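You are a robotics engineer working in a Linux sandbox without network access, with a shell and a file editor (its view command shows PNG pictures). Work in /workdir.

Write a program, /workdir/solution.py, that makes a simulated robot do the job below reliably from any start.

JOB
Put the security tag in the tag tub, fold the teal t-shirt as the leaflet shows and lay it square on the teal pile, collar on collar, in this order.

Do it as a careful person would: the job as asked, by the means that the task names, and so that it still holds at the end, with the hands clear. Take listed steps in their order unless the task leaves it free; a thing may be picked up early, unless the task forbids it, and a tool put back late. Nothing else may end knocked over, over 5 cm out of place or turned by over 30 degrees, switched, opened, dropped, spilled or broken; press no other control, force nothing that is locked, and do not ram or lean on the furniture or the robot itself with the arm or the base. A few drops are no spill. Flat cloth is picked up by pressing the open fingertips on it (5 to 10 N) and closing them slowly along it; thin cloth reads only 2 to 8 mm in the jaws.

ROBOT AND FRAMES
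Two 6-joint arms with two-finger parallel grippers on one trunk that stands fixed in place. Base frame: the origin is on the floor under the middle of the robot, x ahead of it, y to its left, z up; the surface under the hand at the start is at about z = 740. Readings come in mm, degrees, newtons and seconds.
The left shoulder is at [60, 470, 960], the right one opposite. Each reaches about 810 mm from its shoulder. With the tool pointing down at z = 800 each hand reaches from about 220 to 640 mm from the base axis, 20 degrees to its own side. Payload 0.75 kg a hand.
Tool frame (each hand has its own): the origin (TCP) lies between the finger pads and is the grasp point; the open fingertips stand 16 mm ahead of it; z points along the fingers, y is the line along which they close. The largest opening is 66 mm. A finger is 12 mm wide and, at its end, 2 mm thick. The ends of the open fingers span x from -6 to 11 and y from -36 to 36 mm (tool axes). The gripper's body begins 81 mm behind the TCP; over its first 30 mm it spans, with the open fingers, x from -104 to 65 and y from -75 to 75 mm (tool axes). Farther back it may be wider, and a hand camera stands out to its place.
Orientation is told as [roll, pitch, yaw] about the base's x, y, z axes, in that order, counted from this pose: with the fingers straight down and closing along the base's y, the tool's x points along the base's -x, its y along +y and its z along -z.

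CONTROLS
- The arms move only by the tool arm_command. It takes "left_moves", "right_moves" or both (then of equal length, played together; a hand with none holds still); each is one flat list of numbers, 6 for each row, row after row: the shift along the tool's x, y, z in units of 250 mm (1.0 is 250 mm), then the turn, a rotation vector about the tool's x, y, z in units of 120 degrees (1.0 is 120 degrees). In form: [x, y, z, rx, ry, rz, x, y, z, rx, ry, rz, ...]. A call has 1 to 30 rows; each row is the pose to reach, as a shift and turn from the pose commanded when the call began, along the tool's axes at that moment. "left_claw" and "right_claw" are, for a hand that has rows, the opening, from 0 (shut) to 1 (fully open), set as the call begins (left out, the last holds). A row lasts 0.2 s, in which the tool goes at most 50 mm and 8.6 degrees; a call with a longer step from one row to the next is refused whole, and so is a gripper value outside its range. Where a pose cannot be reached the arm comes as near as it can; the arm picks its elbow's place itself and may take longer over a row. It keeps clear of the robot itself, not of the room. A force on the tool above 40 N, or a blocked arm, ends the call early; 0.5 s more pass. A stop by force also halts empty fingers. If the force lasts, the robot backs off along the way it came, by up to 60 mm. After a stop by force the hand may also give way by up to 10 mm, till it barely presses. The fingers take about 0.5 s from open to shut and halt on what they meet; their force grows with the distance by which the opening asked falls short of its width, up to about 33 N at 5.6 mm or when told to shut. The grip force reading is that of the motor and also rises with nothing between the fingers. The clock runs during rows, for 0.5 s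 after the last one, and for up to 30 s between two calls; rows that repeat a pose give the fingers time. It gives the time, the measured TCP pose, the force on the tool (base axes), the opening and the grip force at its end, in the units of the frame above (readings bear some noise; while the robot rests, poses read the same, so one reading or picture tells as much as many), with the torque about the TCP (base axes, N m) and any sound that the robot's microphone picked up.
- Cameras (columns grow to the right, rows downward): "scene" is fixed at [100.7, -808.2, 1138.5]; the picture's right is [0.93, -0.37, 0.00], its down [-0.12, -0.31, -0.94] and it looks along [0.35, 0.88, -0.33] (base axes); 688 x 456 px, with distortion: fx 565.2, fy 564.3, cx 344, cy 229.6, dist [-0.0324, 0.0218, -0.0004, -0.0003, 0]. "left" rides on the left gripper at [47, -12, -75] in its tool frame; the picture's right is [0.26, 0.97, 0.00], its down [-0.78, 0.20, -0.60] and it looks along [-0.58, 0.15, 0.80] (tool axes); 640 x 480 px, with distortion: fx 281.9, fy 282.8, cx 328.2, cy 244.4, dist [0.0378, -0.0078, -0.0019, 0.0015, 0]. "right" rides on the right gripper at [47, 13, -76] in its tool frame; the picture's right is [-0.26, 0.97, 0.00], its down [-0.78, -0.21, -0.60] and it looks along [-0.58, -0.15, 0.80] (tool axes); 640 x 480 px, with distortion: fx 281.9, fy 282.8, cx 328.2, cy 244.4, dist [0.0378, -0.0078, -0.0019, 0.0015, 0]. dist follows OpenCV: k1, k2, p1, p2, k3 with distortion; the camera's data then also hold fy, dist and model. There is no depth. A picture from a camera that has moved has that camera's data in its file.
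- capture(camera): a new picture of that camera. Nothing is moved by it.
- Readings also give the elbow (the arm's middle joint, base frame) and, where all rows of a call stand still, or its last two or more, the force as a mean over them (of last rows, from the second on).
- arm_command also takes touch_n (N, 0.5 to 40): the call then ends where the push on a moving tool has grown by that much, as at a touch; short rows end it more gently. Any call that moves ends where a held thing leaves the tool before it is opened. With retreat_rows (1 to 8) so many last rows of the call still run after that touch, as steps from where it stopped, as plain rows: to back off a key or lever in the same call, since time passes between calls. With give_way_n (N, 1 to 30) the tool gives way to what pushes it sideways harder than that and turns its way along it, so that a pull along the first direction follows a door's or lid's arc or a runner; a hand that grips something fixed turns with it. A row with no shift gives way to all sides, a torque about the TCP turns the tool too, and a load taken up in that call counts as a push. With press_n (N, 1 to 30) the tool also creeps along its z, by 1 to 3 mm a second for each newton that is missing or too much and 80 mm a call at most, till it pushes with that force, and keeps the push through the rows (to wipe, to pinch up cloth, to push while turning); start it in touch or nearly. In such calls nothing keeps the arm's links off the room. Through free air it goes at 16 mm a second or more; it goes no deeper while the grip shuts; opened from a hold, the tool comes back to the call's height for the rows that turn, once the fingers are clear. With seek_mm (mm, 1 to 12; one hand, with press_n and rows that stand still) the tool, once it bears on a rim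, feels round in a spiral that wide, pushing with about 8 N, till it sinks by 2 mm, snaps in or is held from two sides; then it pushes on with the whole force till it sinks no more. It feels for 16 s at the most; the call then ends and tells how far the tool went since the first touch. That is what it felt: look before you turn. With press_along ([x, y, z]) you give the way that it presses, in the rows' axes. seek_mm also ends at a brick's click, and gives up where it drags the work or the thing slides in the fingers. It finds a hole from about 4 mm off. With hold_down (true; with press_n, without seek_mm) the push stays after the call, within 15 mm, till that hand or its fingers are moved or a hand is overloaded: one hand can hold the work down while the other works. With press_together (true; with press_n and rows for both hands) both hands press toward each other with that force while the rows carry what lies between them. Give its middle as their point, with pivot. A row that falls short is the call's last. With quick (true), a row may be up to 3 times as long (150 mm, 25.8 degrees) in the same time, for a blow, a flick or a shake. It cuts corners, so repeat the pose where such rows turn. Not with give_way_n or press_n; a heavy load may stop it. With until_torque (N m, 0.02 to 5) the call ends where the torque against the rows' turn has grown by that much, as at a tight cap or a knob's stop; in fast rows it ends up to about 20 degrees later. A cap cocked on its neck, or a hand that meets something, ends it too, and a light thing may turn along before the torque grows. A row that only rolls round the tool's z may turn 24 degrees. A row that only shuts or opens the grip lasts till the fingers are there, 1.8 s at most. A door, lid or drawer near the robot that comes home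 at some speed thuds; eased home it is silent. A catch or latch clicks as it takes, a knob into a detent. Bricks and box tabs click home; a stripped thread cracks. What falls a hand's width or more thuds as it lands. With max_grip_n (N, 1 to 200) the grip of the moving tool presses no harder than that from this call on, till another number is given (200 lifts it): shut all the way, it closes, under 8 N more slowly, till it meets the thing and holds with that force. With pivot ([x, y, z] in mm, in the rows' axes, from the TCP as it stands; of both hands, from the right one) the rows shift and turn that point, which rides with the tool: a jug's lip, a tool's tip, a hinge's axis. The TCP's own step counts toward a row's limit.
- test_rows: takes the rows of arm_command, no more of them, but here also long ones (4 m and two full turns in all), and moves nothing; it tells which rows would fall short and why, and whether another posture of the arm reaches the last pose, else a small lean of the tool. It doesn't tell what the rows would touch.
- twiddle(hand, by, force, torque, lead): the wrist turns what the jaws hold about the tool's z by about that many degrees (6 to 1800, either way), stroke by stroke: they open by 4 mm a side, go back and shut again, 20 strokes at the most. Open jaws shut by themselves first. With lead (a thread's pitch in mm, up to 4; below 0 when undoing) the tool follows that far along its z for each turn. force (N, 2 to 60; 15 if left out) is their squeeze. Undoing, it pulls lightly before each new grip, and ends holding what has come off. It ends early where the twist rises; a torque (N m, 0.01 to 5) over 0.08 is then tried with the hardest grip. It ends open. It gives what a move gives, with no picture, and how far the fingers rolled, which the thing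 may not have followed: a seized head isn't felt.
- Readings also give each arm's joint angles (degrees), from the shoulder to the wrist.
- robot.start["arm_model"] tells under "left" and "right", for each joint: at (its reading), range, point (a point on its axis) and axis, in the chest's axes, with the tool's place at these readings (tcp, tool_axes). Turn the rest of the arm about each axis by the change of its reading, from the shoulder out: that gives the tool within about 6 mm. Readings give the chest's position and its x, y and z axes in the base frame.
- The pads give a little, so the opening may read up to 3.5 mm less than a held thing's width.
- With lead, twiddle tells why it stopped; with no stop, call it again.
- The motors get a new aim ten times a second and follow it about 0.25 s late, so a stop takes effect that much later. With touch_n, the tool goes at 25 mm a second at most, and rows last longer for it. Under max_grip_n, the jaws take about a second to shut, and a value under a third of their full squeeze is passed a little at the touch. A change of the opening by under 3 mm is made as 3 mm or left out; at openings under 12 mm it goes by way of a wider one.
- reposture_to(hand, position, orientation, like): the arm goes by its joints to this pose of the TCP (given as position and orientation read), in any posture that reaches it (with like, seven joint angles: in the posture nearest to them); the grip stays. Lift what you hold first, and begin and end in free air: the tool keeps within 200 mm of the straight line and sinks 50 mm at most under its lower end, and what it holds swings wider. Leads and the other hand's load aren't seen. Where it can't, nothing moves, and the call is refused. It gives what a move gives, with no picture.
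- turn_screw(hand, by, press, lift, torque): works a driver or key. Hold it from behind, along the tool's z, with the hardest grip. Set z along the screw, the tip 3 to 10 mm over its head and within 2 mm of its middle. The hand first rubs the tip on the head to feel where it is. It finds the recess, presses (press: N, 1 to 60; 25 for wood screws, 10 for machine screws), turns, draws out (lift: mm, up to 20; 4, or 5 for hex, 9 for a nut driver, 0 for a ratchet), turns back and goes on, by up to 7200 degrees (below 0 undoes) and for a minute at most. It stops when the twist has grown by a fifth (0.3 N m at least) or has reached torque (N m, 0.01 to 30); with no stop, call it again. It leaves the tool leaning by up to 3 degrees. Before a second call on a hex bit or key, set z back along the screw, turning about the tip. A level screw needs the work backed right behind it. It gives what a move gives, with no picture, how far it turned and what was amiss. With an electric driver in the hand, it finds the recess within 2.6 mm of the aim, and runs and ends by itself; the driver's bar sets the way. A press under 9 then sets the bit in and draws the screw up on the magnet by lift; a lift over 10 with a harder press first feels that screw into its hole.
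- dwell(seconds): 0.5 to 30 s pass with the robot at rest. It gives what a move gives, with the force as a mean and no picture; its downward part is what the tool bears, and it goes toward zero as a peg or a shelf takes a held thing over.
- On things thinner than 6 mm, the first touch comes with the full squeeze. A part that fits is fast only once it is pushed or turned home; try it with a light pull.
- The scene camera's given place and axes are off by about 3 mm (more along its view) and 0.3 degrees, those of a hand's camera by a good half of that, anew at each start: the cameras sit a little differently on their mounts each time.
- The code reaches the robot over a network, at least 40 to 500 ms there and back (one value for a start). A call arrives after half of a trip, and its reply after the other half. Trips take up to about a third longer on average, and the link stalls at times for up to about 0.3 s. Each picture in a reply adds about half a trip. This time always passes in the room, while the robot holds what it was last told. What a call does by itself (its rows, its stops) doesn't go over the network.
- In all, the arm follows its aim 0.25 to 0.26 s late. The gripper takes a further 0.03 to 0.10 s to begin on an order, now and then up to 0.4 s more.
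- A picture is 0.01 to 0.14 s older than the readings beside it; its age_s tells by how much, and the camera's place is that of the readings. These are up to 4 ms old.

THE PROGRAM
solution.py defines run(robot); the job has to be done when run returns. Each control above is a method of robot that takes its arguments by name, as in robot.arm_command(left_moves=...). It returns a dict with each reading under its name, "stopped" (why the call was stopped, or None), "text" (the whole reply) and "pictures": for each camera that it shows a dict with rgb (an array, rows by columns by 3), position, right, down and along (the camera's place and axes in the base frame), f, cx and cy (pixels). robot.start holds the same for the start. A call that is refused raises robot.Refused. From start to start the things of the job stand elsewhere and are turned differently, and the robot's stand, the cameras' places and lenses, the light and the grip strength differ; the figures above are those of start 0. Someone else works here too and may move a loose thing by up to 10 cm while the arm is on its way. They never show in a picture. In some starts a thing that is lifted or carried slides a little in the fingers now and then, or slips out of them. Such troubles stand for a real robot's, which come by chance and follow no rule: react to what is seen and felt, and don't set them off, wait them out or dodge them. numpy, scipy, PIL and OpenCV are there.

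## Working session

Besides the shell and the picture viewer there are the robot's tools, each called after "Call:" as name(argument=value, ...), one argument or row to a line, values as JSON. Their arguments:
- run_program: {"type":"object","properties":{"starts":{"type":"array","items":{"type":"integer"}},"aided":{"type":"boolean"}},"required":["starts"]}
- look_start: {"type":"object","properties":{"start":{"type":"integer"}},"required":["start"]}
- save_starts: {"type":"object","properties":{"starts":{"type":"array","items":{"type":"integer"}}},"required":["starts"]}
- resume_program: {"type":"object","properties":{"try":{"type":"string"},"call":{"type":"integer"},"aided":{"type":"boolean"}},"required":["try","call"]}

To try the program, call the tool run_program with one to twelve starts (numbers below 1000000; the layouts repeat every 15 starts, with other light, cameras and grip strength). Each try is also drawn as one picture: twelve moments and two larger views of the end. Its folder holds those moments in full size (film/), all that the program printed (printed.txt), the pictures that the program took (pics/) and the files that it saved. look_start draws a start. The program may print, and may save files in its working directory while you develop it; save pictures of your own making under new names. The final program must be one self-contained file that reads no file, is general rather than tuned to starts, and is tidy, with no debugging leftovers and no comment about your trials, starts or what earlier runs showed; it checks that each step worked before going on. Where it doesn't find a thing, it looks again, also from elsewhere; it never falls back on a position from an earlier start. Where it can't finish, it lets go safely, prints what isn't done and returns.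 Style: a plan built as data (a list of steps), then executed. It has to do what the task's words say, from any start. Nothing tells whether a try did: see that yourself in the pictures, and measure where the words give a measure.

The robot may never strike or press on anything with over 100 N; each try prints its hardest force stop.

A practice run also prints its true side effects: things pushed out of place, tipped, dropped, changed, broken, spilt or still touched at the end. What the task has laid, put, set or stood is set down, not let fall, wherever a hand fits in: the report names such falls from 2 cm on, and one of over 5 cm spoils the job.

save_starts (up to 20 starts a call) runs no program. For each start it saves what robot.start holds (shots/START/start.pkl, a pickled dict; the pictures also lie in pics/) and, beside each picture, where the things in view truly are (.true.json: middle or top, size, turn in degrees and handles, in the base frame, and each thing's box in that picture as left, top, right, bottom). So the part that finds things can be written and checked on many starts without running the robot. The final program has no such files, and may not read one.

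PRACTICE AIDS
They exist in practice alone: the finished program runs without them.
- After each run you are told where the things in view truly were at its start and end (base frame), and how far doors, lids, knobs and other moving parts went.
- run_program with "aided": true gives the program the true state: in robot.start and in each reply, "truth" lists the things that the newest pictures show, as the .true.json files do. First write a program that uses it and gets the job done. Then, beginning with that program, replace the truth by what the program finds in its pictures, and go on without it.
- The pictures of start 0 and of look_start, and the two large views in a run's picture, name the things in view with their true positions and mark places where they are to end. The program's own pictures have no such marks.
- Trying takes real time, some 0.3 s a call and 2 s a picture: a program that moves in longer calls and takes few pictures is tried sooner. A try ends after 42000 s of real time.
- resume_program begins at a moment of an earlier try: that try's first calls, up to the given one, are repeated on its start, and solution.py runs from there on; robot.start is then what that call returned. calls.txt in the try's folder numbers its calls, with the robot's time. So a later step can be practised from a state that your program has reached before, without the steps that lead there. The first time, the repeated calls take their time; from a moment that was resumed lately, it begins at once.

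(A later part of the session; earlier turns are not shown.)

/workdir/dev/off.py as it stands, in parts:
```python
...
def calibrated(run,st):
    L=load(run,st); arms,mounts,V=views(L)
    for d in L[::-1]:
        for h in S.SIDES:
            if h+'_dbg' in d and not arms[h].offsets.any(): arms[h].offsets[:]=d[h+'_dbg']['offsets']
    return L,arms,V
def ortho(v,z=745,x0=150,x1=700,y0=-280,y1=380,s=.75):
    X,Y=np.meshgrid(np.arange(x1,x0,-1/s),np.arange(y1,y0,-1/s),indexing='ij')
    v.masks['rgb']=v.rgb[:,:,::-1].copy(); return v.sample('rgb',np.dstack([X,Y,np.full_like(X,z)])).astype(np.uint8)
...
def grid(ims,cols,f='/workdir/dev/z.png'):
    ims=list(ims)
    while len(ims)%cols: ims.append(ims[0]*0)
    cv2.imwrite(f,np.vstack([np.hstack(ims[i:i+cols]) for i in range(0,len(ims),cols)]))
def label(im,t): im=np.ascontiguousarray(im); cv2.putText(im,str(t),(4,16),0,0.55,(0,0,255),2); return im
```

```bash
cd /workdir; cat dev/p2.py dev/p3.py dev/p4.py
```

```text
# ---------------------------------------------------------------- seeing

class View:
    """One picture, sorted into the colours of the table and of the things on it."""

    def __init__(self, picture, mount, arm=None, reading=None):
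        self.mount, self.arm = mount, arm
        self.position = np.array(picture["position"], float)
        self.axes = np.array([picture["right"], picture["down"], picture["along"]], float).T
        self.matrix = np.array([[picture["f"], 0, picture["cx"]], [0, picture["fy"], picture["cy"]], [0, 0, 1]])
        self.distortion = np.array(picture["dist"], float)
        self.angles = arm.joints(*arm.read(reading)) if arm else None
        self.found = {}
        image = np.log(cv2.GaussianBlur(picture["rgb"].astype(np.float32), (0, 0), 0.8) + 6)
        red, green, blue = np.moveaxis(image, 2, 0)
        brown = (red - green > 0.08) & (red - green < 0.45) & (green - blue > 0) & (green - blue < 0.45) & (red > 4.5)
        brown &= np.abs(red - 2 * green + blue) < 0.2
        red, green, blue = np.moveaxis(image - (np.median(image[brown], axis=0) if brown.any() else 0), 2, 0)
        cool, yellow = (green + blue) / 2 - red, green - blue
        self.levels = {"teal": cool, "yellow": yellow, "white": cool}
        masks = {"table": (np.abs(cool) < 0.16) & (np.abs(yellow) < 0.17) & (green > -0.75),
                 "teal": (cool > 0.6) & (yellow < 0) & (yellow > -0.5) & (green > -0.8),
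                 "yellow": (yellow > 0.35) & (green - red > -0.15) & (green - red < 0.25) & (green > -0.6),
                 "white": (cool > 0.19) & (cool < 0.6) & (yellow < -0.08) & (green > -0.5),
                 "pale": (cool > 0.15) & (cool < 0.6) & (green > 0.15),
                 "orange": (cool < -0.1) & (red > 0)}
        self.masks = {name: cv2.morphologyEx(mask.astype(np.uint8), cv2.MORPH_OPEN, np.ones((3, 3)))
                      for name, mask in masks.items()}

    def frame(self):
        """The camera's place and axes, corrected by the calibration."""
        position, axes = self.position + self.axes @ self.mount[:3], self.axes @ rotation(self.mount[3:])
        if self.arm is None:
            return position, axes
        (read, read_axes), (true, true_axes) = self.arm.pose(self.angles), self.arm.pose(self.angles + self.arm.offsets)
        turn = true_axes @ read_axes.T
        return true + turn @ (position - read), turn @ axes

    def sample(self, name, points):
        """A colour's mask at points of the room; 0 outside the picture."""
        position, axes = self.frame()
        x, y, z = np.moveaxis((points - position) @ axes, -1, 0)
        x, y = x / np.maximum(z, 1), y / np.maximum(z, 1)
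        square = np.minimum(x * x + y * y, 3)
        k1, k2, p1, p2, _ = self.distortion
        scale = 1 + k1 * square + k2 * square ** 2
        column = self.matrix[0, 0] * (x * scale + 2 * p1 * x * y + p2 * (square + 2 * x * x)) + self.matrix[0, 2]
        row = self.matrix[1, 1] * (y * scale + 2 * p2 * x * y + p1 * (square + 2 * y * y)) + self.matrix[1, 2]
        return pick(self.masks[name], np.stack([column, row], -1)).astype(np.float32)

    def edges(self, colour):
        """Where a colour borders on what it lies on: rays (x/z, y/z) and outward directions."""
        if colour not in self.found:
            mask, level = self.masks[colour], self.levels[colour]
            contours = cv2.findContours(mask, cv2.RETR_LIST, cv2.CHAIN_APPROX_NONE)[0]
            spots = np.vstack([c[::4, 0] for c in contours if len(c) > 16] + [[[0, 0]]])
            soft = cv2.GaussianBlur(mask.astype(np.float32), (0, 0), 2.0)
            outward = -np.stack([cv2.Sobel(soft, cv2.CV_32F, *d)[spots[:, 1], spots[:, 0]] for d in ((1, 0), (0, 1))], 1)
            outward /= np.linalg.norm(outward, axis=1, keepdims=True) + 1e-9
            across = spots[:, None] + outward[:, None] * np.arange(-2.5, 6.6, 0.5)[:, None]
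            ground = self.masks["table"] | self.masks["teal"] & ~mask
            clean = (pick(mask, across[:, :1]) * pick(ground, across[:, -3:])).all(axis=1)
            profile = pick(np.exp(-level), across, cv2.INTER_LINEAR)
            inside = np.clip((profile - profile[:, -1:]) / (profile[:, :1] - profile[:, -1:] + 1e-6), 0, 1)
            pixels = spots + outward * (inside.sum(axis=1, keepdims=True) / 2 - 2.75)
            rays = cv2.undistortPoints(pixels[:, None], self.matrix, self.distortion)[:, 0]
            self.found[colour] = rays[clean], outward[clean]
        return self.found[colour]


def pick(image, pixels, mode=cv2.INTER_NEAREST):
    pixels = np.clip(pixels, -9, 9999).astype(np.float32)
    return cv2.remap(image, pixels[..., 0], pixels[..., 1], mode)


class Shape:
    """A thing's model: flat outline or convex solid, at a pose that the pictures refine."""

    def __init__(self, colour, points, pose, solid=True, play=()):
        """play: (shifts of the points for one unit, likely units) for each way the shape may vary."""
        self.colour, self.base, self.solid = colour, np.array(points, float), solid
        self.modes = np.array([mode for mode, _ in play]).reshape(len(play), *self.base.shape)
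        self.values = np.r_[pose, np.zeros(len(play))]
        self.spread = np.r_[60.0, 60.0, 25.0, [spread for _, spread in play]]
        self.support = 0.0

    @property
    def pose(self):
        return self.values[:3]

    def own_points(self):
        return self.base + np.tensordot(self.values[3:], self.modes, 1)

    def points(self):
        return placed(self.own_points(), self.pose)

    def match(self, view, limit):
        """Pairs a view's edges with sides of the silhouette: rays, ends of the sides, and noise."""
        position, axes = view.frame()
        seen = (self.points() - position) @ axes
        ahead = np.flatnonzero(seen[:, 2] > 15)
        flat = seen[:, :2] / np.maximum(seen[:, 2:], 15)
        if self.solid and len(ahead) > 2:
            first = ahead[cv2.convexHull(flat[ahead].astype(np.float32), clockwise=True, returnPoints=False).ravel()]
            second = np.roll(first, -1)
        else:
            first = ahead[np.isin((ahead + 1) % len(seen), ahead)]
            second = (first + 1) % len(seen)
        rays, outward = view.edges(self.colour)
        if not len(first) or not len(rays):
            return rays[:0], first[:0], second[:0], np.zeros(0)
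        side = flat[second] - flat[first]
        length = np.linalg.norm(side, axis=1) + 1e-9
        to = rays[:, None] - flat[first]
        share = np.clip((to * side).sum(axis=2) / length ** 2, 0, 1)
        depth = 1 / ((1 - share) / seen[first, 2] + share / seen[second, 2])
        gap = np.linalg.norm(to - share[..., None] * side, axis=2) * depth
        gap[outward @ (side[:, ::-1] * [-1, 1]).T < 0.7 * length] = np.inf
        index, nearest = np.arange(len(rays)), gap.argmin(axis=1)
        keep = gap[index, nearest] < limit
        noise = np.hypot(0.7 / view.matrix[0, 0], 1.5 / depth[index, nearest])
        return rays[keep], first[nearest][keep], second[nearest][keep], noise[keep]


def fit(shapes, views, calibration=(), limits=(45, 30, 20, 12, 8, 6, 5)):
    """Fits shapes, and the given calibration values, to the edges in the views.

    calibration lists (array, inverse covariance about zero); the arrays are changed in place.
    """
    blocks = [(shape.values, np.diag(shape.spread ** -2)) for shape in shapes] + list(calibration)
    prior = block_diag(*[matrix for _, matrix in blocks])
    expected = np.concatenate([np.r_[shape.pose, np.zeros(len(shape.modes))] for shape in shapes]
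                              + [np.zeros(len(array)) for array, _ in calibration])

    def errors(pairs):
        frames = {view: view.frame() for view in views}
        points = {shape: shape.points() for shape in shapes}
        found = []
        for (shape, view), (rays, first, second, noise) in pairs.items():
            seen = (points[shape] - frames[view][0]) @ frames[view][1]
            plane = np.cross(seen[first], seen[second])
            found.append(((plane[:, :2] * rays).sum(axis=1) + plane[:, 2]) / np.hypot(*plane[:, :2].T) / noise)
        return np.concatenate(found)

    for limit in limits:
        pairs = {(shape, view): shape.match(view, limit) for shape in shapes for view in views}
        error, slopes = errors(pairs), []
        for array, _ in blocks:
            for k in range(len(array)):
                array[k] += 0.01
                slopes.append((errors(pairs) - error) / 0.01)
                array[k] -= 0.01
        slopes, now, change = np.array(slopes).T, np.concatenate([a for a, _ in blocks]), np.zeros(len(prior))
        for _ in range(4):
            weighted = slopes.T * 0.15 / ((limit / 5) ** 2 + (error + slopes @ change) ** 2)
            change = np.linalg.solve(weighted @ slopes + prior, prior @ (expected - now) - weighted @ error)
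        for array, _ in blocks:
            array += change[:len(array)]
            change = change[len(array):]
    for shape in shapes:
        shape.support = sum(len(shape.match(view, limits[-1])[0]) for view in views)


CELL = 4.0
MAP_CORNER = np.array([120.0, -760.0])
MAP = np.stack(np.meshgrid(np.arange(120, 860, CELL), np.arange(-760, 760, CELL)), -1)


def evidence(views, colour, z):
    """A map of the table at height z: near 1 where the views show a colour, near -1 where they don't."""
    points = np.dstack([MAP, np.full(MAP.shape[:2], z)])
    present = sum(view.sample(colour, points) for view in views)
    absent = sum(view.sample(name, points) for view in views for name in ("table", "teal") if name != colour)
    return (present - absent) / (present + absent + 0.5)


def footprint(points, margin=0.0, corner=MAP_CORNER, size=MAP.shape[:2], solid=False):
    """The cells of a map that an outline covers."""
    cells = np.zeros(size, np.uint8)
    outline = np.round((np.asarray(points)[:, :2] - corner) / CELL * 16).astype(np.int32)
    outline = cv2.convexHull(outline) if solid else outline
    cv2.fillPoly(cells, [outline], 1, shift=4)
    if margin:
        cv2.polylines(cells, [outline], True, 1, int(2 * margin / CELL), shift=4)
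    return cells.astype(np.float32)


def search(chart, points, turns, solid=True):
    """The pose at which an outline best fits a map, and a score of 1 for a full fit."""
    half = int(np.linalg.norm(np.asarray(points)[:, :2], axis=1).max() / CELL) + 9
    best = np.zeros(3), -1.0
    for turn in turns:
        inner, near, outer = (footprint(placed(points, [0, 0, turn]), margin, -half * CELL, (2 * half + 1,) * 2, solid)
                              for margin in (0, 10, 26))
        pattern = inner / inner.sum() - (outer - near) / (outer - near).sum()
        _, score, _, cell = cv2.minMaxLoc(cv2.filter2D(chart, -1, pattern / 2, borderType=cv2.BORDER_CONSTANT))
        if score > best[1]:
            best = np.r_[MAP_CORNER + CELL * np.array(cell), turn], score
    return best


def rounded_box(length, width, radius, levels):
    """Points on a box with round corners; levels lists (z, inset)."""
    return np.array([[*(np.sign(heading(corner + 45)) * (np.array([length, width]) / 2 - radius - inset)
                        + radius * heading(corner + turn)), z]
                     for z, inset in levels for corner in (0, 90, 180, 270) for turn in (0, 45, 90)])


def stretches(points, spread):
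    """Play in a shape's length and width, in mm."""
    return [(np.outer(np.sign(points[:, axis]) / 2, np.eye(3)[axis]), spread) for axis in (0, 1)]


# ---------------------------------------------------------------- the things

# The shirt's own frame: x toward the collar, the origin midway between the tips of the sleeves.
# It comes face up, with the hem thrown slantwise over the chest.
RUMPLED = [(-87, 204, 742), (-73, 167, 742), (-125, 168, 743), (-180, 169, 744), (-248, 213, 746), (-276, 171, 750),
           (-232, 88, 750), (-190, 6, 750), (-146, -80, 750), (-101, -163, 749), (-76, -167, 742), (-87, -204, 742),
           (1, -262, 742), (37, -207, 742), (68, -151, 742), (109, -52, 742), (100, -35, 742), (95, 0, 742),
           (100, 35, 742), (109, 52, 742), (68, 151, 742), (37, 207, 742), (1, 262, 742)]
THROWN_CORNER = (26, 26, 747)
PILE = [(x, side * y, z) for side in (1, -1) for x, y, z in [
    (-117, 0, 746), (-114, 62, 746), (-106, 83, 746), (20, 91, 746), (90, 93, 746), (112, 53, 746),
    (-111, 0, 795), (-108, 60, 795), (-102, 84, 795), (20, 92, 795), (87, 90, 795), (98, 53, 795)]]
TUB = rounded_box(131, 81, 8, [(741, 3), (780, 0)])
TAG = np.vstack([rounded_box(60, 22, 6, [(741, 0), (750, 0)]), rounded_box(24, 24, 11, [(752, 0), (763, 4)]) + [18, 0, 0]])


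class Cell:
    """The robot, and what it knows of the table."""

    def __init__(self, robot):
        self.robot = robot
        self.hands = Hands(robot)
        self.arms = self.hands.arms
        self.mounts = {camera: np.zeros(6) for camera in (*SIDES, "scene")}
        self.views = self.take_in(robot.start)
        self.shirt = self.pile = self.tub = self.tag = None

    def take_in(self, reply):
        return [View(picture, self.mounts[camera], self.arms.get(camera), self.hands.reading)
                for camera, picture in reply["pictures"].items()]

    def look(self, *cameras):
        return [view for camera in cameras for view in self.take_in(self.robot.capture(camera=camera))]

    def look_from(self, posts):
        self.hands.go(posts, opening=OPENING)
        return self.look(*posts)

    def calibration(self):
        mount = np.diag(np.array([1.5, 1.5, 1.5, 0.15, 0.15, 0.15]) ** -2)
        return ([(arm.offsets, arm.offsets_prior()) for arm in self.arms.values()]
                + [(values, mount if camera in SIDES else mount / 3) for camera, values in self.mounts.items()])


def find(views, colour, points, z, turns, least, mask=1.0, solid=True):
    """The shape of a thing that the views show, or None."""
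    pose, score = search(evidence(views, colour, z) * mask, points, turns, solid)
    return Shape(colour, points, pose, solid) if score >= least else None


SURVEY = [{"left": way((260, 200), 1115, 0), "right": way((260, -260), 1115, 0)},
          {"left": way((400, 330), 1100, -80), "right": way((400, -330), 1100, 80)}]


def survey(cell):
    for posts in SURVEY:
        cell.views += cell.look_from(posts)
    views = cell.views
    cell.shirt = find(views, "teal", RUMPLED, 744, range(-180, 180, 5), 0.5, solid=False)
    fit([cell.shirt], views, cell.calibration(), (70, 50, 35, 25, 15, 10))
    cell.pile = find(views, "teal", PILE, 780, range(-45, 46, 6), 0.5, 1 - footprint(cell.shirt.points(), 20))
    cell.tub = find(views, "yellow", TUB, 760, range(-90, 90, 10), 0.4)
    fit([cell.shirt, cell.pile, cell.tub], views, cell.calibration(), (25, 15, 10, 7, 5))
    cell.tag = find_tag(views)


def find_tag(views, mask=1.0):
    found = find(views, "white", TAG, 750, range(-90, 90, 15), 0.4, mask)
    if found is None:
        return None
    both = [Shape("white", TAG, found.pose + [0, 0, turn]) for turn in (0, 180)]
    for shape in both:
        fit([shape], views, limits=(12, 8, 5, 4, 1.5))
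    return max(both, key=lambda shape: shape.support)


def free_spot(cell, views):
    """A bare place on the table that both hands reach."""
    bare = evidence(views, "teal", TABLE + 2) < -0.5
    room = cv2.distanceTransform(bare.astype(np.uint8), cv2.DIST_L2, 5) * CELL
    for arm in cell.arms.values():
        room[np.linalg.norm(MAP - arm.shoulder[:2], axis=2) > 580] = 0
    room[MAP[..., 0] < 280] = 0
    return MAP.reshape(-1, 2)[room.argmax()]


def move_tag(cell):
    hands = cell.hands
    spot = free_spot(cell, cell.views)
    note('tag', cell.tag.pose, 'spot', spot)
    for side in SIDES:
        yaw = wrap(cell.tag.pose[2], -30 if side == "left" else 20, 180)
        hands.go({side: way(cell.tag.pose, TABLE + 90, yaw)}, opening=OPENING)
        views = cell.look(side)
        cell.tag = find_tag(views, footprint([cell.tag.pose, cell.tag.pose], 150))
        note('tag', cell.tag.pose, cell.tag.support)
        yaw = wrap(cell.tag.pose[2], yaw, 180)
        grip = way(placed([3, 0], cell.tag.pose), TABLE + 4, yaw)
        hands.go({side: raised(grip, 35)}, opening=46)
        hands.settle([side])
        hands.go({side: grip}, step=20)
        hands.stay([side], opening=0)
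        if side == "left":
            goal = way(spot, TABLE + 5, 0)
            hands.follow({side: [raised(grip, 32), raised(goal, 32)]})
        else:
            across = wrap(cell.tub.pose[2] + 90, 0, 180)
            goal = way(cell.tub.pose, TABLE + 10, across - 40 * np.sign(across), (-max(0, 280 - cell.tub.pose[0]) / 3, 0))
            hands.follow({side: [raised(grip, 50), raised(goal, 45)]})
            cell.look(side)
        hands.settle([side])
        hands.go({side: goal}, step=20)
        hands.stay([side], opening=hands.width(side) + 9)
        hands.go({side: raised(goal, 90)})
        cell.tag.values[:3] = [*spot, cell.tag.pose[2] - yaw]
        cell.look_from({side: way((400, 300 if side == "left" else -250), 1000, -70 if side == "left" else 0)})
```

```bash
cd /workdir; cat dev/spy.py dev/e5.py dev/fake.py dev/off.py dev/b.sh
```

```text
import pickle, time
np.set_printoptions(precision=1, suppress=True, linewidth=200)
LOG = []
def note(*a):
    with open('notes.txt', 'a') as f: print(*a, file=f)
class Spy:
    def __init__(s, robot):
        s.r = robot; s.start = robot.start; s.Refused = robot.Refused; s.hands = None; s.n = 0; s.t0 = time.time()
        LOG.append({**robot.start, 'call': 'start'})
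    def __getattr__(s, name):
        def f(**kw):
            rep = getattr(s.r, name)(**kw); s.n += 1
            d = {**rep, 'call': name, 'n': s.n, 'args': {k: v for k, v in kw.items() if 'moves' not in k}}; LOG.append(d)
            if name == 'arm_command':
                for h in SIDES:
                    if h + '_moves' in kw and s.hands:
                        a = s.hands.arms[h]; m = a.miss(rep); d[h + '_dbg'] = dict(angles=a.angles.copy(), play=a.play.copy(), trim=a.trim.copy(), aim=a.aim.copy(), offsets=a.offsets.copy())
                        note(f"{s.n:3d} t={rep['time']:.1f} w={time.time()-s.t0:.0f} {h[0]} n={len(kw[h+'_moves'])//6} at={a.waypoint(rep)} miss={m[:3]} F={np.array(rep[h+'_ft_force'])} g={rep[h+'_grip_width']} gf={rep[h+'_finger_force']} {str(rep['stopped'])[:90] if rep['stopped'] else ''}")
            else: note(f"{s.n:3d} {name} {kw if name!='test_rows' else ''}")
            for t in rep.get('truth', []):
                if t['name'] == 'teal t-shirt' and name == 'capture' and kw['camera'] == 'scene': note('    SHIRT', t.get('own_corners'), 'neck', t.get('neck'), 'top', t.get('top_z'), 'open', t.get('lies_open'))
            return rep
        return f
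    def save(s):
        for d in LOG:
            for p in d.get('pictures', {}).values():
                if not isinstance(p['rgb'], bytes): p['rgb'] = cv2.imencode('.png', p['rgb'])[1].tobytes()
        pickle.dump(LOG, open('log.pkl', 'wb'))
VARS = {0:('press',28),1:('press',22),2:('press',36),3:('slow',28),5:('slow',22),6:('plain',28),7:('plain',22),8:('plain',36),10:('press',28),12:('steps',28),13:('steps',22),14:('slow',36)}
def layout(robot):
    t=[t for t in robot.start['truth'] if t['name']=='teal t-shirt'][0]['centre']
    C={0:(501,142),1:(430,76),2:(499,60),3:(442,114),5:(414,80),6:(478,105),7:(489,132),8:(462,107),10:(434,-29),12:(431,1),13:(419,25),14:(443,178)}
    return min(C,key=lambda k:np.hypot(C[k][0]-t[0],C[k][1]-t[1]))
def corner_grip(cell, side, corner, inward, opening, z, near_yaw):
    xy = corner[:2] + heading(inward) * (8 + opening / 2)
    yaw = wrap(inward + 90, near_yaw, 180)
    p = way(xy, z - 6, yaw)
    return raised(cell.arms[side].within_reach(p, yaw), 6)
def run(robot):
    robot = Spy(robot); cell = Cell(robot); H = robot.hands = cell.hands
    try:
        k = layout(robot); method, op = VARS[k]; note('VAR', k, method, op)
        survey(cell)
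        if k == 0:
            a = cell.arms['left']
            for yaw in (0, -40, 40, -90, -135):
                for ln in (0, 15):
                    out = []
                    for x in (270, 255, 240, 225, 210, 195):
                        p0, R0 = a.command; fl = []
                        for w in (way((330, 250), 900, yaw, (-ln, 0)), way((330, 250), 742, yaw, (-ln, 0)), way((x, 250), 742, yaw, (-ln, 0))):
                            p, R = a.pose(a.angles_at(w)); fl += [float(v) for v in np.r_[R0.T @ (p - p0) / 250, rotation_vector(R0.T @ R) / 120]]
                        out.append(robot.r.test_rows(left_moves=fl)['text'][:45].replace('\n', ' '))
                    note('TEST', yaw, ln, out)
        try: move_tag(cell)
        except Trouble as e:
            note('TROUBLE', e); H.go({h: raised(H.aim(h), 100) for h in SIDES}, opening=66)
        P = cell.shirt.pose
        g = {'right': corner_grip(cell, 'right', placed((1, -262), P), 102 + P[2], op, 744, 10),
             'left': corner_grip(cell, 'left', placed(THROWN_CORNER, P), 191 + P[2], op, 748, -70)}
        H.follow({h: [raised(g[h], 100), raised(g[h], 18)] for h in SIDES}, opening=op)
        H.settle(SIDES); cell.look('left', 'right')
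        if method in ('press', 'slow'):
            H.go({h: raised(g[h], 0) for h in SIDES}, step=12)
            H.stay(SIDES, 3, press_n=6)
            H.stay(SIDES, 2, press_n=6, opening=0, **({'max_grip_n': 30} if method == 'slow' else {}))
        else:
            H.go({h: raised(g[h], -8) for h in SIDES}, step=12)
            for o in ([0] if method == 'plain' else [op - 6, 12.5, 0]): H.stay(SIDES, 1, opening=o)
        H.go({h: raised(H.aim(h), 50) for h in SIDES}, step=25)
        cell.look('left', 'right')
        if min(H.width(h) for h in SIDES) < 1.5: note('MISSED'); return
        ys = -85; hold = 8 + op; vs = 262 - hold * .98; vh = 168 - hold * .707; dy = 335 - hold * .5 - 10
        def both(x, z, yr=-90, yl=-90): return {'right': way((x, ys), z, yr), 'left': way((x, ys + dy), z - (vs - vh), yl)}
        def route(*pts): return {h: [p[h] for p in pts] for h in SIDES}
        top = 740 + 262 + vs + 25
        H.follow(route(both(420, 1050, -40, -85), both(230, top)))
        H.settle(SIDES); cell.look('scene')
        H.follow(route(both(230, top - 25), both(430, 1050), both(605, 740 + vs - 92 + 15)), step=30)
        cell.look('scene', 'left')
        xf = 595; rs, rh = vs - 92 - 8, vh - 92 - 8
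        pts = []
        for a, f in ((60, .33), (30, .67), (0, 1)):
            c, s = heading(a)
            pts.append({'right': way((xf - rs * c, ys), 756 + (rs - 16) * s, -90 + 12 * f), 'left': way((xf - rh * c, ys + dy), 756 + (rh - 10) * s, -90 - 45 * f)})
        H.follow(route(*pts), step=25)
        H.stay(SIDES, 1, opening=30)
        H.follow({h: [H.aim(h) + [-15, 0, 15, 0, 0, 0], H.aim(h) + [-25, 0, 100, 0, 0, 0]] for h in SIDES})
        cell.look_from({'left': way((430, 330), 1060, -90), 'right': way((330, -130), 1060, 0)}); cell.look('scene')
    except Trouble as e: note('TROUBLE', e)
    finally: robot.save()
"""kinematic stand-in for dry runs"""
import sys,pickle,numpy as np,importlib.util,os,time
spec=importlib.util.spec_from_file_location('sol','/workdir/solution.py'); S=importlib.util.module_from_spec(spec); spec.loader.exec_module(S)
class Fake:
    class Refused(Exception): pass
    def __init__(s,st):
        s.start=pickle.load(open(f'/workdir/shots/{st}/start.pkl','rb'))
        import json; s.start['truth']=json.load(open(f'/workdir/shots/{st}/pics/000_scene.true.json'))['things']
        sys.path.insert(0,'/workdir/dev'); import off; s.L=off.load(5,st); s.start=s.L[0]
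        s.st={k:v for k,v in s.start.items() if k!='pictures'}; s.st.update(stopped=None,text=''); s.arms={h:S.Arm(h,s.start) for h in S.SIDES}
    def arm_command(s,**kw):
        from scipy.spatial.transform import Rotation as Rot
        for h,a in s.arms.items():
            if h+'_moves' not in kw: continue
            rows=np.array(kw[h+'_moves']).reshape(-1,6); p0,R0=a.command; lp,lR=p0,R0
            for r in rows:
                p=p0+R0@r[:3]*250; R=R0@S.rotation(r[3:]*120)
                d,t=np.linalg.norm(p-lp),np.linalg.norm(S.rotation_vector(R@lR.T))
                if d>50 or t>8.6: print('STEP',h,d,t,p)
                q=a.joints(p,R)
                if q[1]>81 or q[4]>125 or q[4]<12 or abs(q[3])>85: print('JOINT',h,q.round(),p.round())
                lp,lR=p,R
            a.command=(p,R); p,R=a.pose(a.joints(p,R)-S.JOINT_FRICTION*s.H().arms[h].play)
            s.st[h+'_position']=list(p); s.st[h+'_orientation']=list(Rot.from_matrix(R@S.DOWN).as_euler('xyz',degrees=True))
            if h+'_claw' in kw: s.st[h+'_grip_width']=max(4.5,kw[h+'_claw']*66)
        s.st['time']+=len(rows)*.2+.8
        return dict(s.st)
    def H(s):
        return S.LOG[0]['spy'].hands
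    def test_rows(s,**k): return dict(text='ok')
    def capture(s,camera):
        s.k=getattr(s,'k',0)+1; d=s.L[[2,3,5,6][s.k-1]] if s.k<5 else s.L[0]
        if s.k<5: s.H().reading.update({k:v for k,v in s.L[1 if s.k<3 else 4].items() if k.startswith(camera)})
        return dict(text='',pictures={camera:dict(d['pictures'][camera])},truth=s.start['truth'])
if __name__=='__main__':
    init=S.Spy.__init__
    def i2(s,r): init(s,r); S.LOG[0]['spy']=s
    S.Spy.__init__=i2; S.Spy.save=lambda s:None
    os.makedirs('/tmp/fk',exist_ok=True); os.chdir('/tmp/fk')
    ft=S.find_tag; memo={}
    def find_tag(v,m=None):
        if m is None: memo['t']=ft(v)
        return memo['t']
    S.find_tag=find_tag
    for st in sys.argv[1:]:
        open('notes.txt','w'); S.LOG.clear(); t=time.time(); S.run(Fake(int(st))); print(st,'cpu',round(time.time()-t,1))
import sys,pickle,glob,numpy as np,cv2,time,json
sys.path.insert(0,'/workdir'); import solution as S
np.set_printoptions(precision=1,suppress=True,linewidth=200)
def load(run,st):
    L=pickle.load(open(f'/workdir/runs/{run:03d}_start{st}/log.pkl','rb'))
    for d in L:
        for p in d.get('pictures',{}).values():
            if isinstance(p['rgb'],bytes): p['rgb']=cv2.imdecode(np.frombuffer(p['rgb'],np.uint8),1)
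    return L
def views(L,arms=None,mounts=None):
    arms=arms or {h:S.Arm(h,L[0]) for h in S.SIDES}; mounts=mounts or {c:np.zeros(6) for c in ('left','right','scene')}; V=[]
    for d in L:
        if 'left_position' in d: last=d
        for c,p in d.get('pictures',{}).items():
            v=S.View(p,mounts[c],arms.get(c),last); v.cam=c; v.rgb=p['rgb']; v.n=d.get('n',0); v.pic=p; V.append(v)
    return arms,mounts,V
def truth(st): return json.load(open(f'/workdir/shots/{st%15}/pics/000_scene.true.json'))['things']
def rigid(A,B):
    a,b=A-A.mean(0),B-B.mean(0); th=np.arctan2((a[:,0]*b[:,1]-a[:,1]*b[:,0]).sum(),(a*b).sum())
    R=np.array([[np.cos(th),-np.sin(th)],[np.sin(th),np.cos(th)]]); return np.r_[B.mean(0)-R@A.mean(0),np.degrees(th)]
def shirt_pose(T):
    t=[t for t in T if 'own_corners' in t][0]
    return rigid(np.array([[26,26],[10,-251],[9,251],[96,1.]]),np.array(t['own_corners'][1:]+[t['neck']])[:,:2])
def draw(v,shapes,cols=('teal',),limit=8):
    im=v.rgb[:,:,::-1].copy(); pos,ax=v.frame()
    def px(P): return cv2.projectPoints(np.asarray(P,float).reshape(-1,3),np.zeros(3),np.zeros(3),v.matrix,v.distortion)[0][:,0]
    for c in cols:
        r,_=v.edges(c)
        if len(r):
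            for q in px(np.c_[r,np.ones(len(r))]): cv2.circle(im,tuple(int(x) for x in q),1,(255,0,0),-1)
    for s in shapes:
        seen=(s.points()-pos)@ax; ok=(seen[:,2]>15)&(np.abs(seen[:,:2]).max(1)<1.6*seen[:,2])
        if ok.sum()<3: continue
        q=px(seen[ok]).astype(np.int32)
        cv2.polylines(im,[cv2.convexHull(q) if s.solid else q],True,(0,0,255),1)
    return im if v.cam=='scene' else im[::-1,::-1]
def sheet(ims,cols=4,W=400,f='/workdir/dev/z.png'):
    ims=[cv2.resize(np.ascontiguousarray(i),(W,W*3//4),interpolation=cv2.INTER_AREA) for i in ims]
    while len(ims)%cols: ims.append(ims[0]*0)
    cv2.imwrite(f,np.vstack([np.hstack(ims[i:i+cols]) for i in range(0,len(ims),cols)]))
def calibrated(run,st):
    L=load(run,st); arms,mounts,V=views(L)
    for d in L[::-1]:
        for h in S.SIDES:
            if h+'_dbg' in d and not arms[h].offsets.any(): arms[h].offsets[:]=d[h+'_dbg']['offsets']
    return L,arms,V
def ortho(v,z=745,x0=150,x1=700,y0=-280,y1=380,s=.75):
    X,Y=np.meshgrid(np.arange(x1,x0,-1/s),np.arange(y1,y0,-1/s),indexing='ij')
    v.masks['rgb']=v.rgb[:,:,::-1].copy(); return v.sample('rgb',np.dstack([X,Y,np.full_like(X,z)])).astype(np.uint8)
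def mosaic(vs,z=745,**k):
    ims=np.array([ortho(v,z,**k) for v in vs]); out=ims[0].copy()
    for im in ims[1:]:
        dark=(out.max(2)<75)&(im.max(2)>out.max(2)); out[dark]=im[dark]
    return out
def grid(ims,cols,f='/workdir/dev/z.png'):
    ims=list(ims)
    while len(ims)%cols: ims.append(ims[0]*0)
    cv2.imwrite(f,np.vstack([np.hstack(ims[i:i+cols]) for i in range(0,len(ims),cols)]))
def label(im,t): im=np.ascontiguousarray(im); cv2.putText(im,str(t),(4,16),0,0.55,(0,0,255),2); return im
#!/bin/bash
cd /workdir; cat dev/p[0-9].py dev/spy.py dev/$1.py > solution.py
```

```bash
cd /workdir; ls runs/006_start0 runs/006_start0/film; cat runs/006_start0/notes.txt | cut -c1-220; cat dev/r2.py
```

```text
runs/006_start0:
calls.txt
film
film.png
log.pkl
notes.txt
pics
printed.txt
solution.py

runs/006_start0/film:
00_0s.png
01_6s.png
02_16s.png
03_21s.png
04_28s.png
05_35s.png
06_45s.png
07_52s.png
08_52s.png
09_57s.png
10_68s.png
11_68s.png
VAR 0 press 28
  1 t=1.9 w=1 l n=6 at=[ 259.4  199.2 1113.8   -0.     0.     0.3] miss=[0.6 0.9 1.2] F=[-4.2  7.1 -6.4] g=66.0 gf=0.0 
  1 t=1.9 w=1 r n=6 at=[ 258.4 -261.1 1114.5    0.2   -0.     0.1] miss=[1.6 1.1 0.5] F=[4.5 6.4 5.8] g=66.0 gf=0.0 
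  2 capture {'camera': 'left'}
  3 capture {'camera': 'right'}
  4 t=5.9 w=8 l n=11 at=[ 400.3  329.2 1099.7  -80.    -0.1    0.1] miss=[-0.3  0.8  0.3] F=[-7.7  2.  -5.6] g=66.0 gf=0.2 
  4 t=5.9 w=8 r n=11 at=[ 399.6 -330.9 1098.5   79.8   -0.4    0.8] miss=[0.3 1.1 1.5] F=[-9.  -3.1 -7.4] g=66.0 gf=0.1 
  5 capture {'camera': 'left'}
  6 capture {'camera': 'right'}
TEST 0 0 ['every row is in reach', 'every row is in reach', 'every row is in reach', 'left hand would fall short: row 3 (row 3: the', 'left hand would fall short: row 3 (row 3: the', 'left hand would fall short: row 3 (r
TEST 0 15 ['every row is in reach', 'every row is in reach', 'every row is in reach', 'every row is in reach', 'every row is in reach', 'every row is in reach']
TEST -40 0 ['every row is in reach', 'every row is in reach', 'every row is in reach', 'left hand would fall short: row 3 (row 3: the', 'left hand would fall short: row 3 (row 3: the', 'left hand would fall short: row 3 
TEST -40 15 ['every row is in reach', 'every row is in reach', 'every row is in reach', 'every row is in reach', 'left hand would fall short: row 3 (row 3: the', 'left hand would fall short: row 3 (row 3: the']
TEST 40 0 ['every row is in reach', 'every row is in reach', 'every row is in reach', 'left hand would fall short: row 3 (row 3: the', 'left hand would fall short: row 3 (row 3: the', 'left hand would fall short: row 3 (
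TEST 40 15 ['every row is in reach', 'every row is in reach', 'every row is in reach', 'every row is in reach', 'left hand would fall short: row 3 (row 3: the', 'left hand would fall short: row 3 (row 3: the']
TEST -90 0 ['every row is in reach', 'every row is in reach', 'left hand would fall short: row 3 (row 3: the', 'left hand would fall short: row 3 (row 3: the', 'left hand would fall short: row 3 (row 3: the', 'left hand 
TEST -90 15 ['every row is in reach', 'every row is in reach', 'every row is in reach', 'every row is in reach', 'left hand would fall short: row 3 (row 3: the', 'left hand would fall short: row 3 (row 3: the']
TEST -135 0 ['every row is in reach', 'every row is in reach', 'every row is in reach', 'left hand would fall short: row 3 (row 3: the', 'left hand would fall short: row 3 (row 3: the', 'left hand would fall short: row 3
TEST -135 15 ['every row is in reach', 'every row is in reach', 'every row is in reach', 'every row is in reach', 'left hand would fall short: row 3 (row 3: the', 'left hand would fall short: row 3 (row 3: the']
tag [410.7 318.7 228.7] spot [348. -32.]
  7 t=28.4 w=42 l n=16 at=[410.1 319.6 830.   48.5  -0.1   0. ] miss=[ 0.6 -0.9  0. ] F=[ 1.6 -0.2  4. ] g=66.0 gf=0.1 
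  8 capture {'camera': 'left'}
tag [410.5 319.6 232.1] 48
  9 t=30.1 w=46 l n=2 at=[408.4 316.5 778.9  52.1  -0.2  -0. ] miss=[0.2 0.7 0.1] F=[1.2 0.6 3.7] g=46.0 gf=0.0 
 10 t=31.3 w=47 l n=2 at=[408.6 316.9 744.6  52.3  -0.1   0. ] miss=[ 0.   0.3 -0.6] F=[2.3 1.  3.1] g=46.0 gf=0.1 
 11 t=32.5 w=48 l n=1 at=[408.9 316.9 744.1  52.3   0.1   0. ] miss=[-0.3  0.4 -0.1] F=[ 0.4 -0.5  3.8] g=22.0 gf=33.0 
 12 t=34.6 w=53 l n=10 at=[389.6 205.2 776.5  35.4   0.1   0.1] miss=[ -40.9 -236.6   -0.8] F=[-1.1  1.1 -0.3] g=0.0 gf=24.9 stopped in row 4 (left hand): the held thing left the tool; the commanded pose is now the 
TROUBLE a move ended early: stopped in row 4 (left hand): the held thing left the tool; the commanded pose is now the measured one
 13 t=36.0 w=55 l n=3 at=[387.5 206.3 874.1  35.4   0.1   0.1] miss=[ 2.1 -1.1  2.5] F=[ 1.   0.3 -6. ] g=66.0 gf=0.0 
 13 t=36.0 w=55 r n=3 at=[ 394.5 -332.4 1204.2   80.     3.4    2.3] miss=[ 5.7  2.7 -4.2] F=[-10.2  -3.3 -10.1] g=66.0 gf=0.1 
 14 t=40.0 w=57 l n=16 at=[571.3 157.  765.1 -69.8   1.3  -4. ] miss=[ 0.7 -4.2  0.9] F=[ 0.9 -1.1  3.4] g=28.1 gf=0.1 
 14 t=40.0 w=57 r n=16 at=[ 598.8 -106.4  760.4   20.2   16.     6.3] miss=[ 3.9 -1.4  1.5] F=[1.2 0.2 3.7] g=28.1 gf=0.1 
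 15 capture {'camera': 'left'}
 16 capture {'camera': 'right'}
 17 t=42.1 w=72 l n=2 at=[571.8 157.  748.1 -70.2   0.6  -3.6] miss=[-0.1 -4.2 -0.2] F=[-16.6   9.5   6.5] g=28.1 gf=0.0 
 17 t=42.1 w=72 r n=2 at=[ 603.6 -106.1  745.2   20.3   17.3    6.6] miss=[-0.5 -1.6 -1.2] F=[-3.  -2.6  5.3] g=28.1 gf=0.0 
 18 t=43.4 w=94 l n=3 at=[574.  155.7 747.8 -70.3   1.   -3.8] miss=[-2.2 -2.9  0.2] F=[-15.4   9.8   7.6] g=28.1 gf=0.1 
 18 t=43.4 w=94 r n=3 at=[ 606.3 -104.   744.7   20.4   17.8    6.8] miss=[-3.1 -3.6 -0.6] F=[-15.6 -11.1   9.1] g=27.9 gf=0.1 
 19 t=45.2 w=141 l n=2 at=[575.  154.3 747.5 -70.2   1.4  -4.1] miss=[-0.9  1.3  0.3] F=[-14.4  10.3  10.3] g=2.9 gf=33.6 
 19 t=45.2 w=141 r n=2 at=[ 606.2 -101.6  744.7   20.4   17.8    7.1] miss=[ 0.1 -2.4  0. ] F=[-15.2  -9.9   9.3] g=2.0 gf=33.3 
 20 t=46.9 w=187 l n=3 at=[569.5 157.  773.4 -70.5  -0.2  -3. ] miss=[ 5.1 -2.5 24. ] F=[ 2.2 -0.7 -5.8] g=2.9 gf=32.8 
 20 t=46.9 w=187 r n=3 at=[ 603.3 -103.5  777.    20.9   16.2    6.1] miss=[ 2.5  1.6 17.5] F=[11.6  9.1 -5.6] g=2.0 gf=32.4 
 21 capture {'camera': 'left'}
 22 capture {'camera': 'right'}
 23 t=52.1 w=285 l n=17 at=[ 230.1  217.  1160.6  -90.2   -0.     1. ] miss=[-0.1  5.3  8.9] F=[ 1.8  0.4 -4.2] g=2.8 gf=33.4 
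 23 t=52.1 w=285 r n=17 at=[ 238.1  -82.1 1250.4  -89.3    8.5   18.5] miss=[-8.2 -3.2  3.1] F=[3.7 8.1 4.5] g=1.8 gf=32.9 
 24 capture {'camera': 'scene'}
    SHIRT [[244.0, 273.0, 879.0], [244.0, 217.0, 1158.0], [226.0, -86.0, 1245.0], [264.0, -45.0, 764.0]] neck [200.0, -134.0, 1001.0] top 1262.0 open 0.14
 25 t=57.2 w=358 l n=19 at=[598.9 225.9 798.6 -90.2  -0.7  -0.4] miss=[ 5.8 -4.   7. ] F=[-19.8   8.5   0.9] g=2.8 gf=32.8 
 25 t=57.2 w=358 r n=19 at=[598.2 -90.7 883.5 -90.8  17.3  13.3] miss=[6.7 5.9 6.2] F=[1.1 0.5 4.3] g=1.6 gf=33.2 
 26 capture {'camera': 'scene'}
    SHIRT [[366.0, 276.0, 742.0], [610.0, 227.0, 792.0], [588.0, -95.0, 875.0], [261.0, -34.0, 741.0]] neck [464.0, -133.0, 742.0] top 894.0 open 0.8
 27 capture {'camera': 'left'}
 28 t=60.9 w=398 l n=10 at=[ 549.   227.5  749.6 -134.7   -0.5   -0.3] miss=[ 3.4 -5.6  6.4] F=[13.2 -4.4  3.7] g=2.6 gf=33.2 
 28 t=60.9 w=398 r n=10 at=[461.7 -92.9 753.5 -78.6  -0.3   0.9] miss=[6.5 8.1 2.5] F=[2.2 2.3 1.8] g=1.5 gf=33.2 
 29 t=62.5 w=412 l n=1 at=[ 547.6  226.6  748.9 -135.1   -0.6   -0.3] miss=[ 4.7 -4.7  7.1] F=[ 8.4 -4.   2.5] g=29.5 gf=0.1 
 29 t=62.5 w=412 r n=1 at=[462.5 -92.  753.1 -78.6  -0.1   1.1] miss=[5.8 7.3 2.9] F=[ 4.8  5.2 -0.7] g=30.5 gf=0.0 
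 30 t=63.9 w=430 l n=3 at=[ 523.1  224.7  844.8 -135.2   -1.2    0.1] miss=[ 4.1 -2.7 11.2] F=[ 0.5  0.8 -4.3] g=29.6 gf=0.0 
 30 t=63.9 w=430 r n=3 at=[437.6 -91.4 849.5 -78.5  -0.5   0.5] miss=[5.6 6.6 6.5] F=[ 0.8  0.7 -5.5] g=30.5 gf=0.1 
 31 t=66.7 w=435 l n=10 at=[ 428.8  330.7 1055.3  -90.5   -0.9   -0.3] miss=[ 1.  -0.8  4.7] F=[-0.8 -0.4 -3.9] g=65.6 gf=0.1 
 31 t=66.7 w=435 r n=10 at=[ 329.2 -132.9 1059.3   -0.8   -0.4    0.5] miss=[0.7 3.  0.7] F=[ 0.9  0.4 -4.2] g=66.0 gf=0.0 
 32 capture {'camera': 'left'}
 33 capture {'camera': 'right'}
 34 capture {'camera': 'scene'}
    SHIRT [[365.0, 277.0, 742.0], [541.0, 226.0, 768.0], [460.0, -100.0, 748.0], [261.0, -34.0, 741.0]] neck [464.0, -135.0, 742.0] top 775.0 open 0.7
from off import *
ims=[]
for st in [0,2,3,6,10,12]:
    L,arms,V=calibrated(6,st)
    for v in (V[-3],V[-2]): ims.append(label(ortho(v,745,x0=170,x1=640,y0=-220,y1=100,s=.83*1.0),f'{st} {v.cam}'))
grid(ims,6)
raw=[]
for st in [0,2,3,10,12,13]:
    L,arms,V=calibrated(6,st); v=V[-1]; pos,ax=v.frame(); c=(np.array([400,0,745])-pos)@ax; u=(c[:2]/c[2]*v.matrix[0,0]+v.matrix[:2,2]); r=int(260*v.matrix[0,0]/c[2])
    raw.append(label(cv2.resize(cv2.getRectSubPix(v.rgb[:,:,::-1].copy(),(2*r,r),tuple(u)),(532,266),interpolation=cv2.INTER_CUBIC),st))
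a=cv2.imread('z.png'); grid(raw,3); b=cv2.imread('z.png'); cv2.imwrite('z.png',np.vstack([a[:,:1596],b[:,:a.shape[1]]]))
```

View /workdir/start0/pics/000_scene.png

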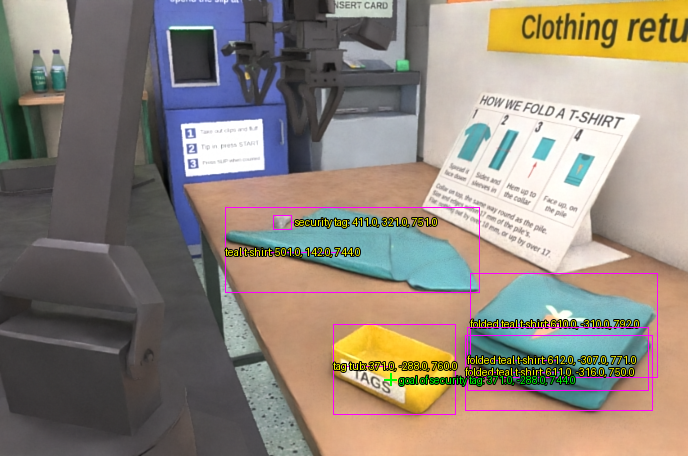

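View /workdir/runs/006_start0/film.png

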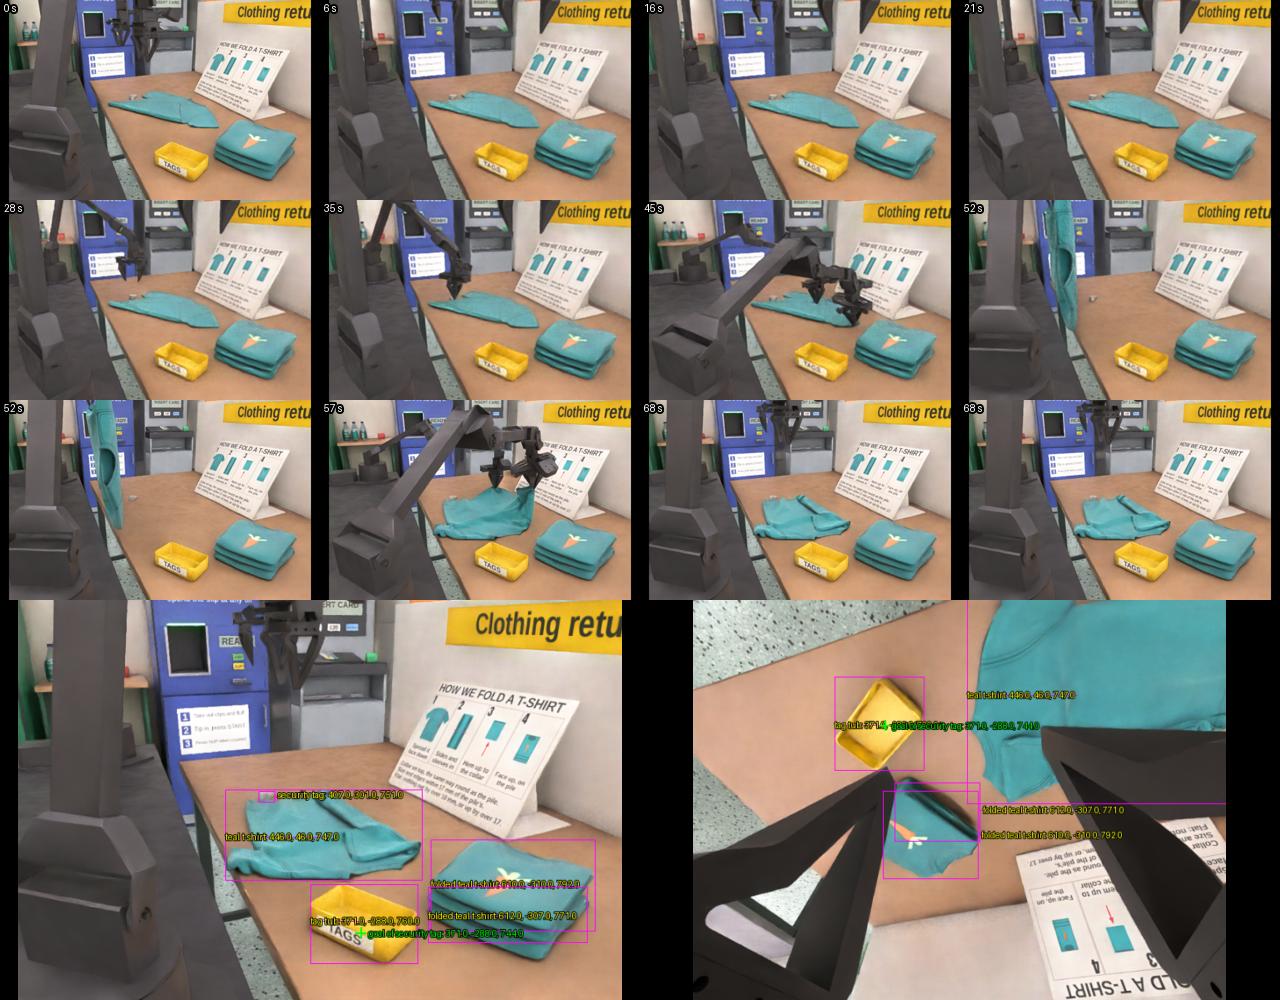

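View /workdir/dev/z.png

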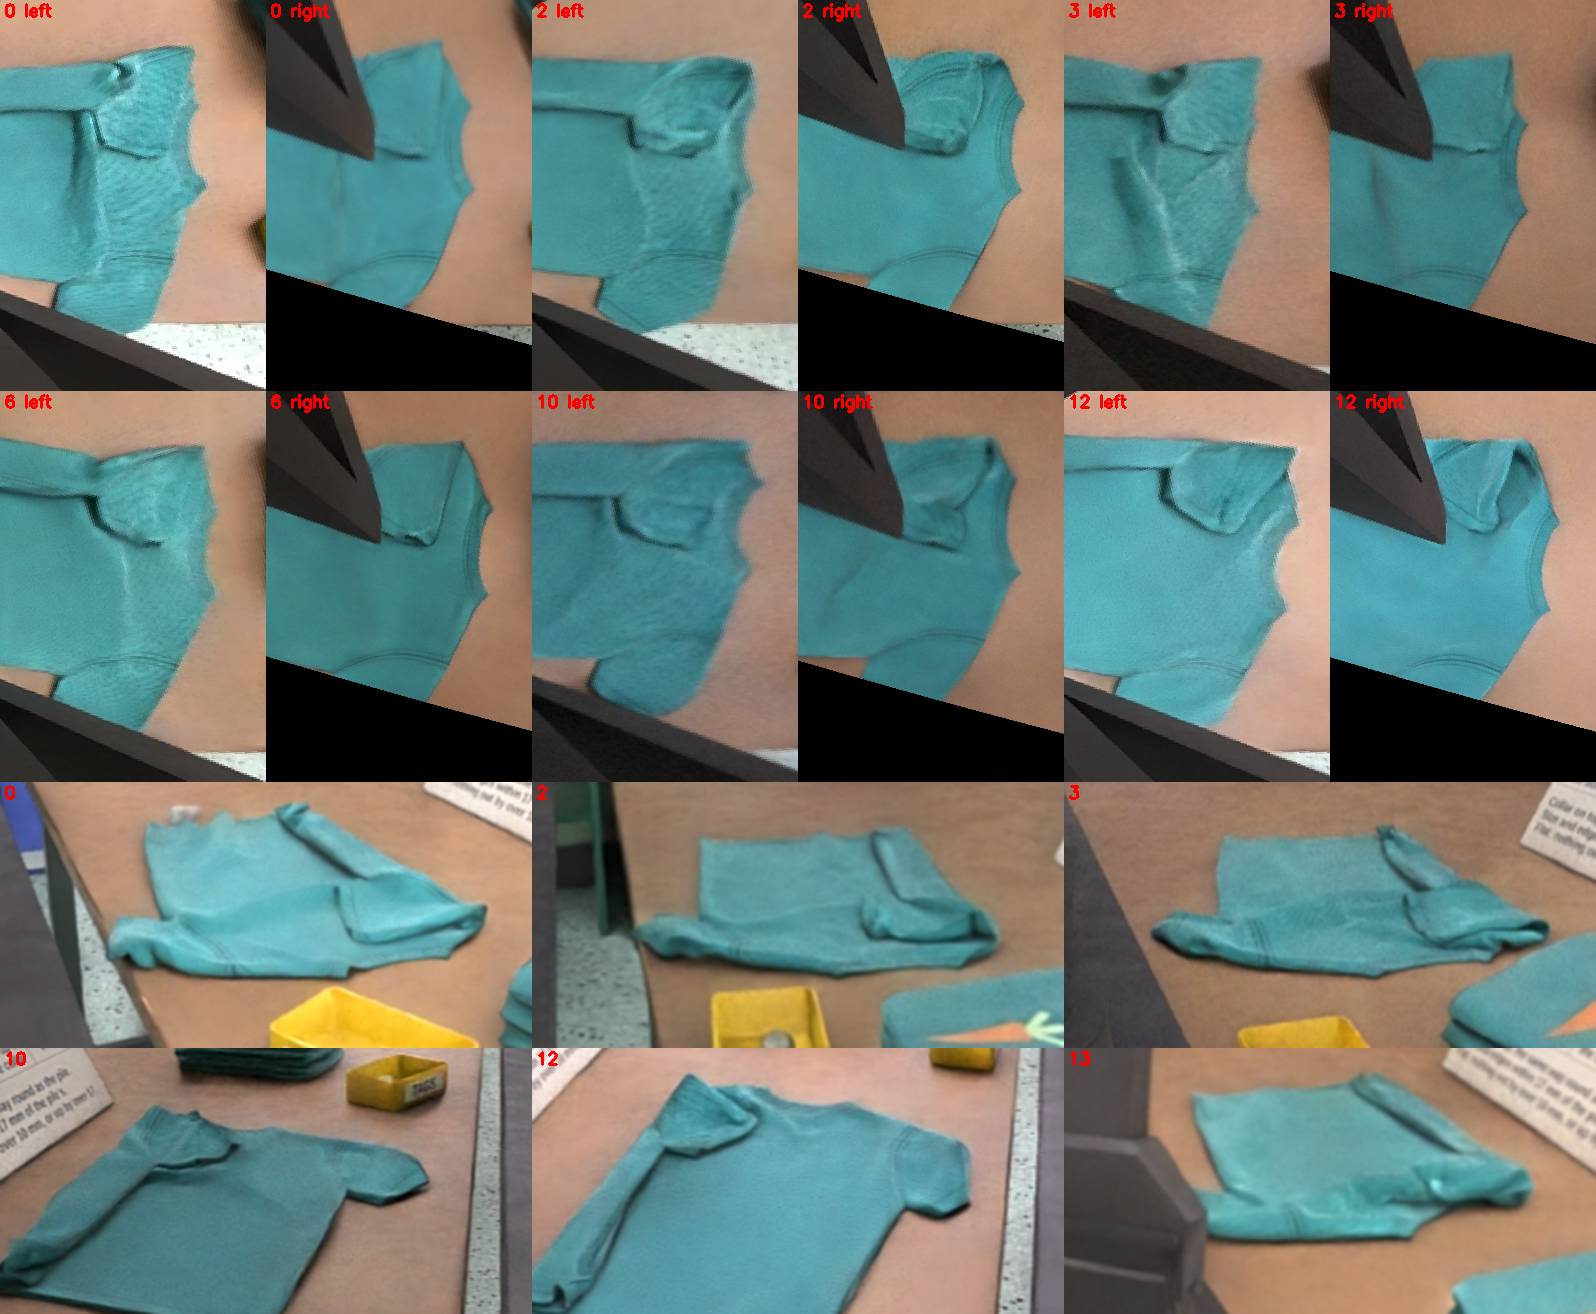

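```bash
cd /workdir/dev; cat > r3.py <<'E'
from off import *
ims=[]
for st in [0,1,2,3,6,7,8,10,12,13]:
    try: L,arms,V=calibrated(6,st)
    except Exception as e: print(st,e); continue
    vs=[v for v in V if v.cam=='left']; ims.append(label(ortho(vs[-1],750,x0=440,x1=640,y0=130,y1=330,s=1.6),f'{st}'))
grid(ims,5)
E
python3 r3.py
```

```text
(no output)
```

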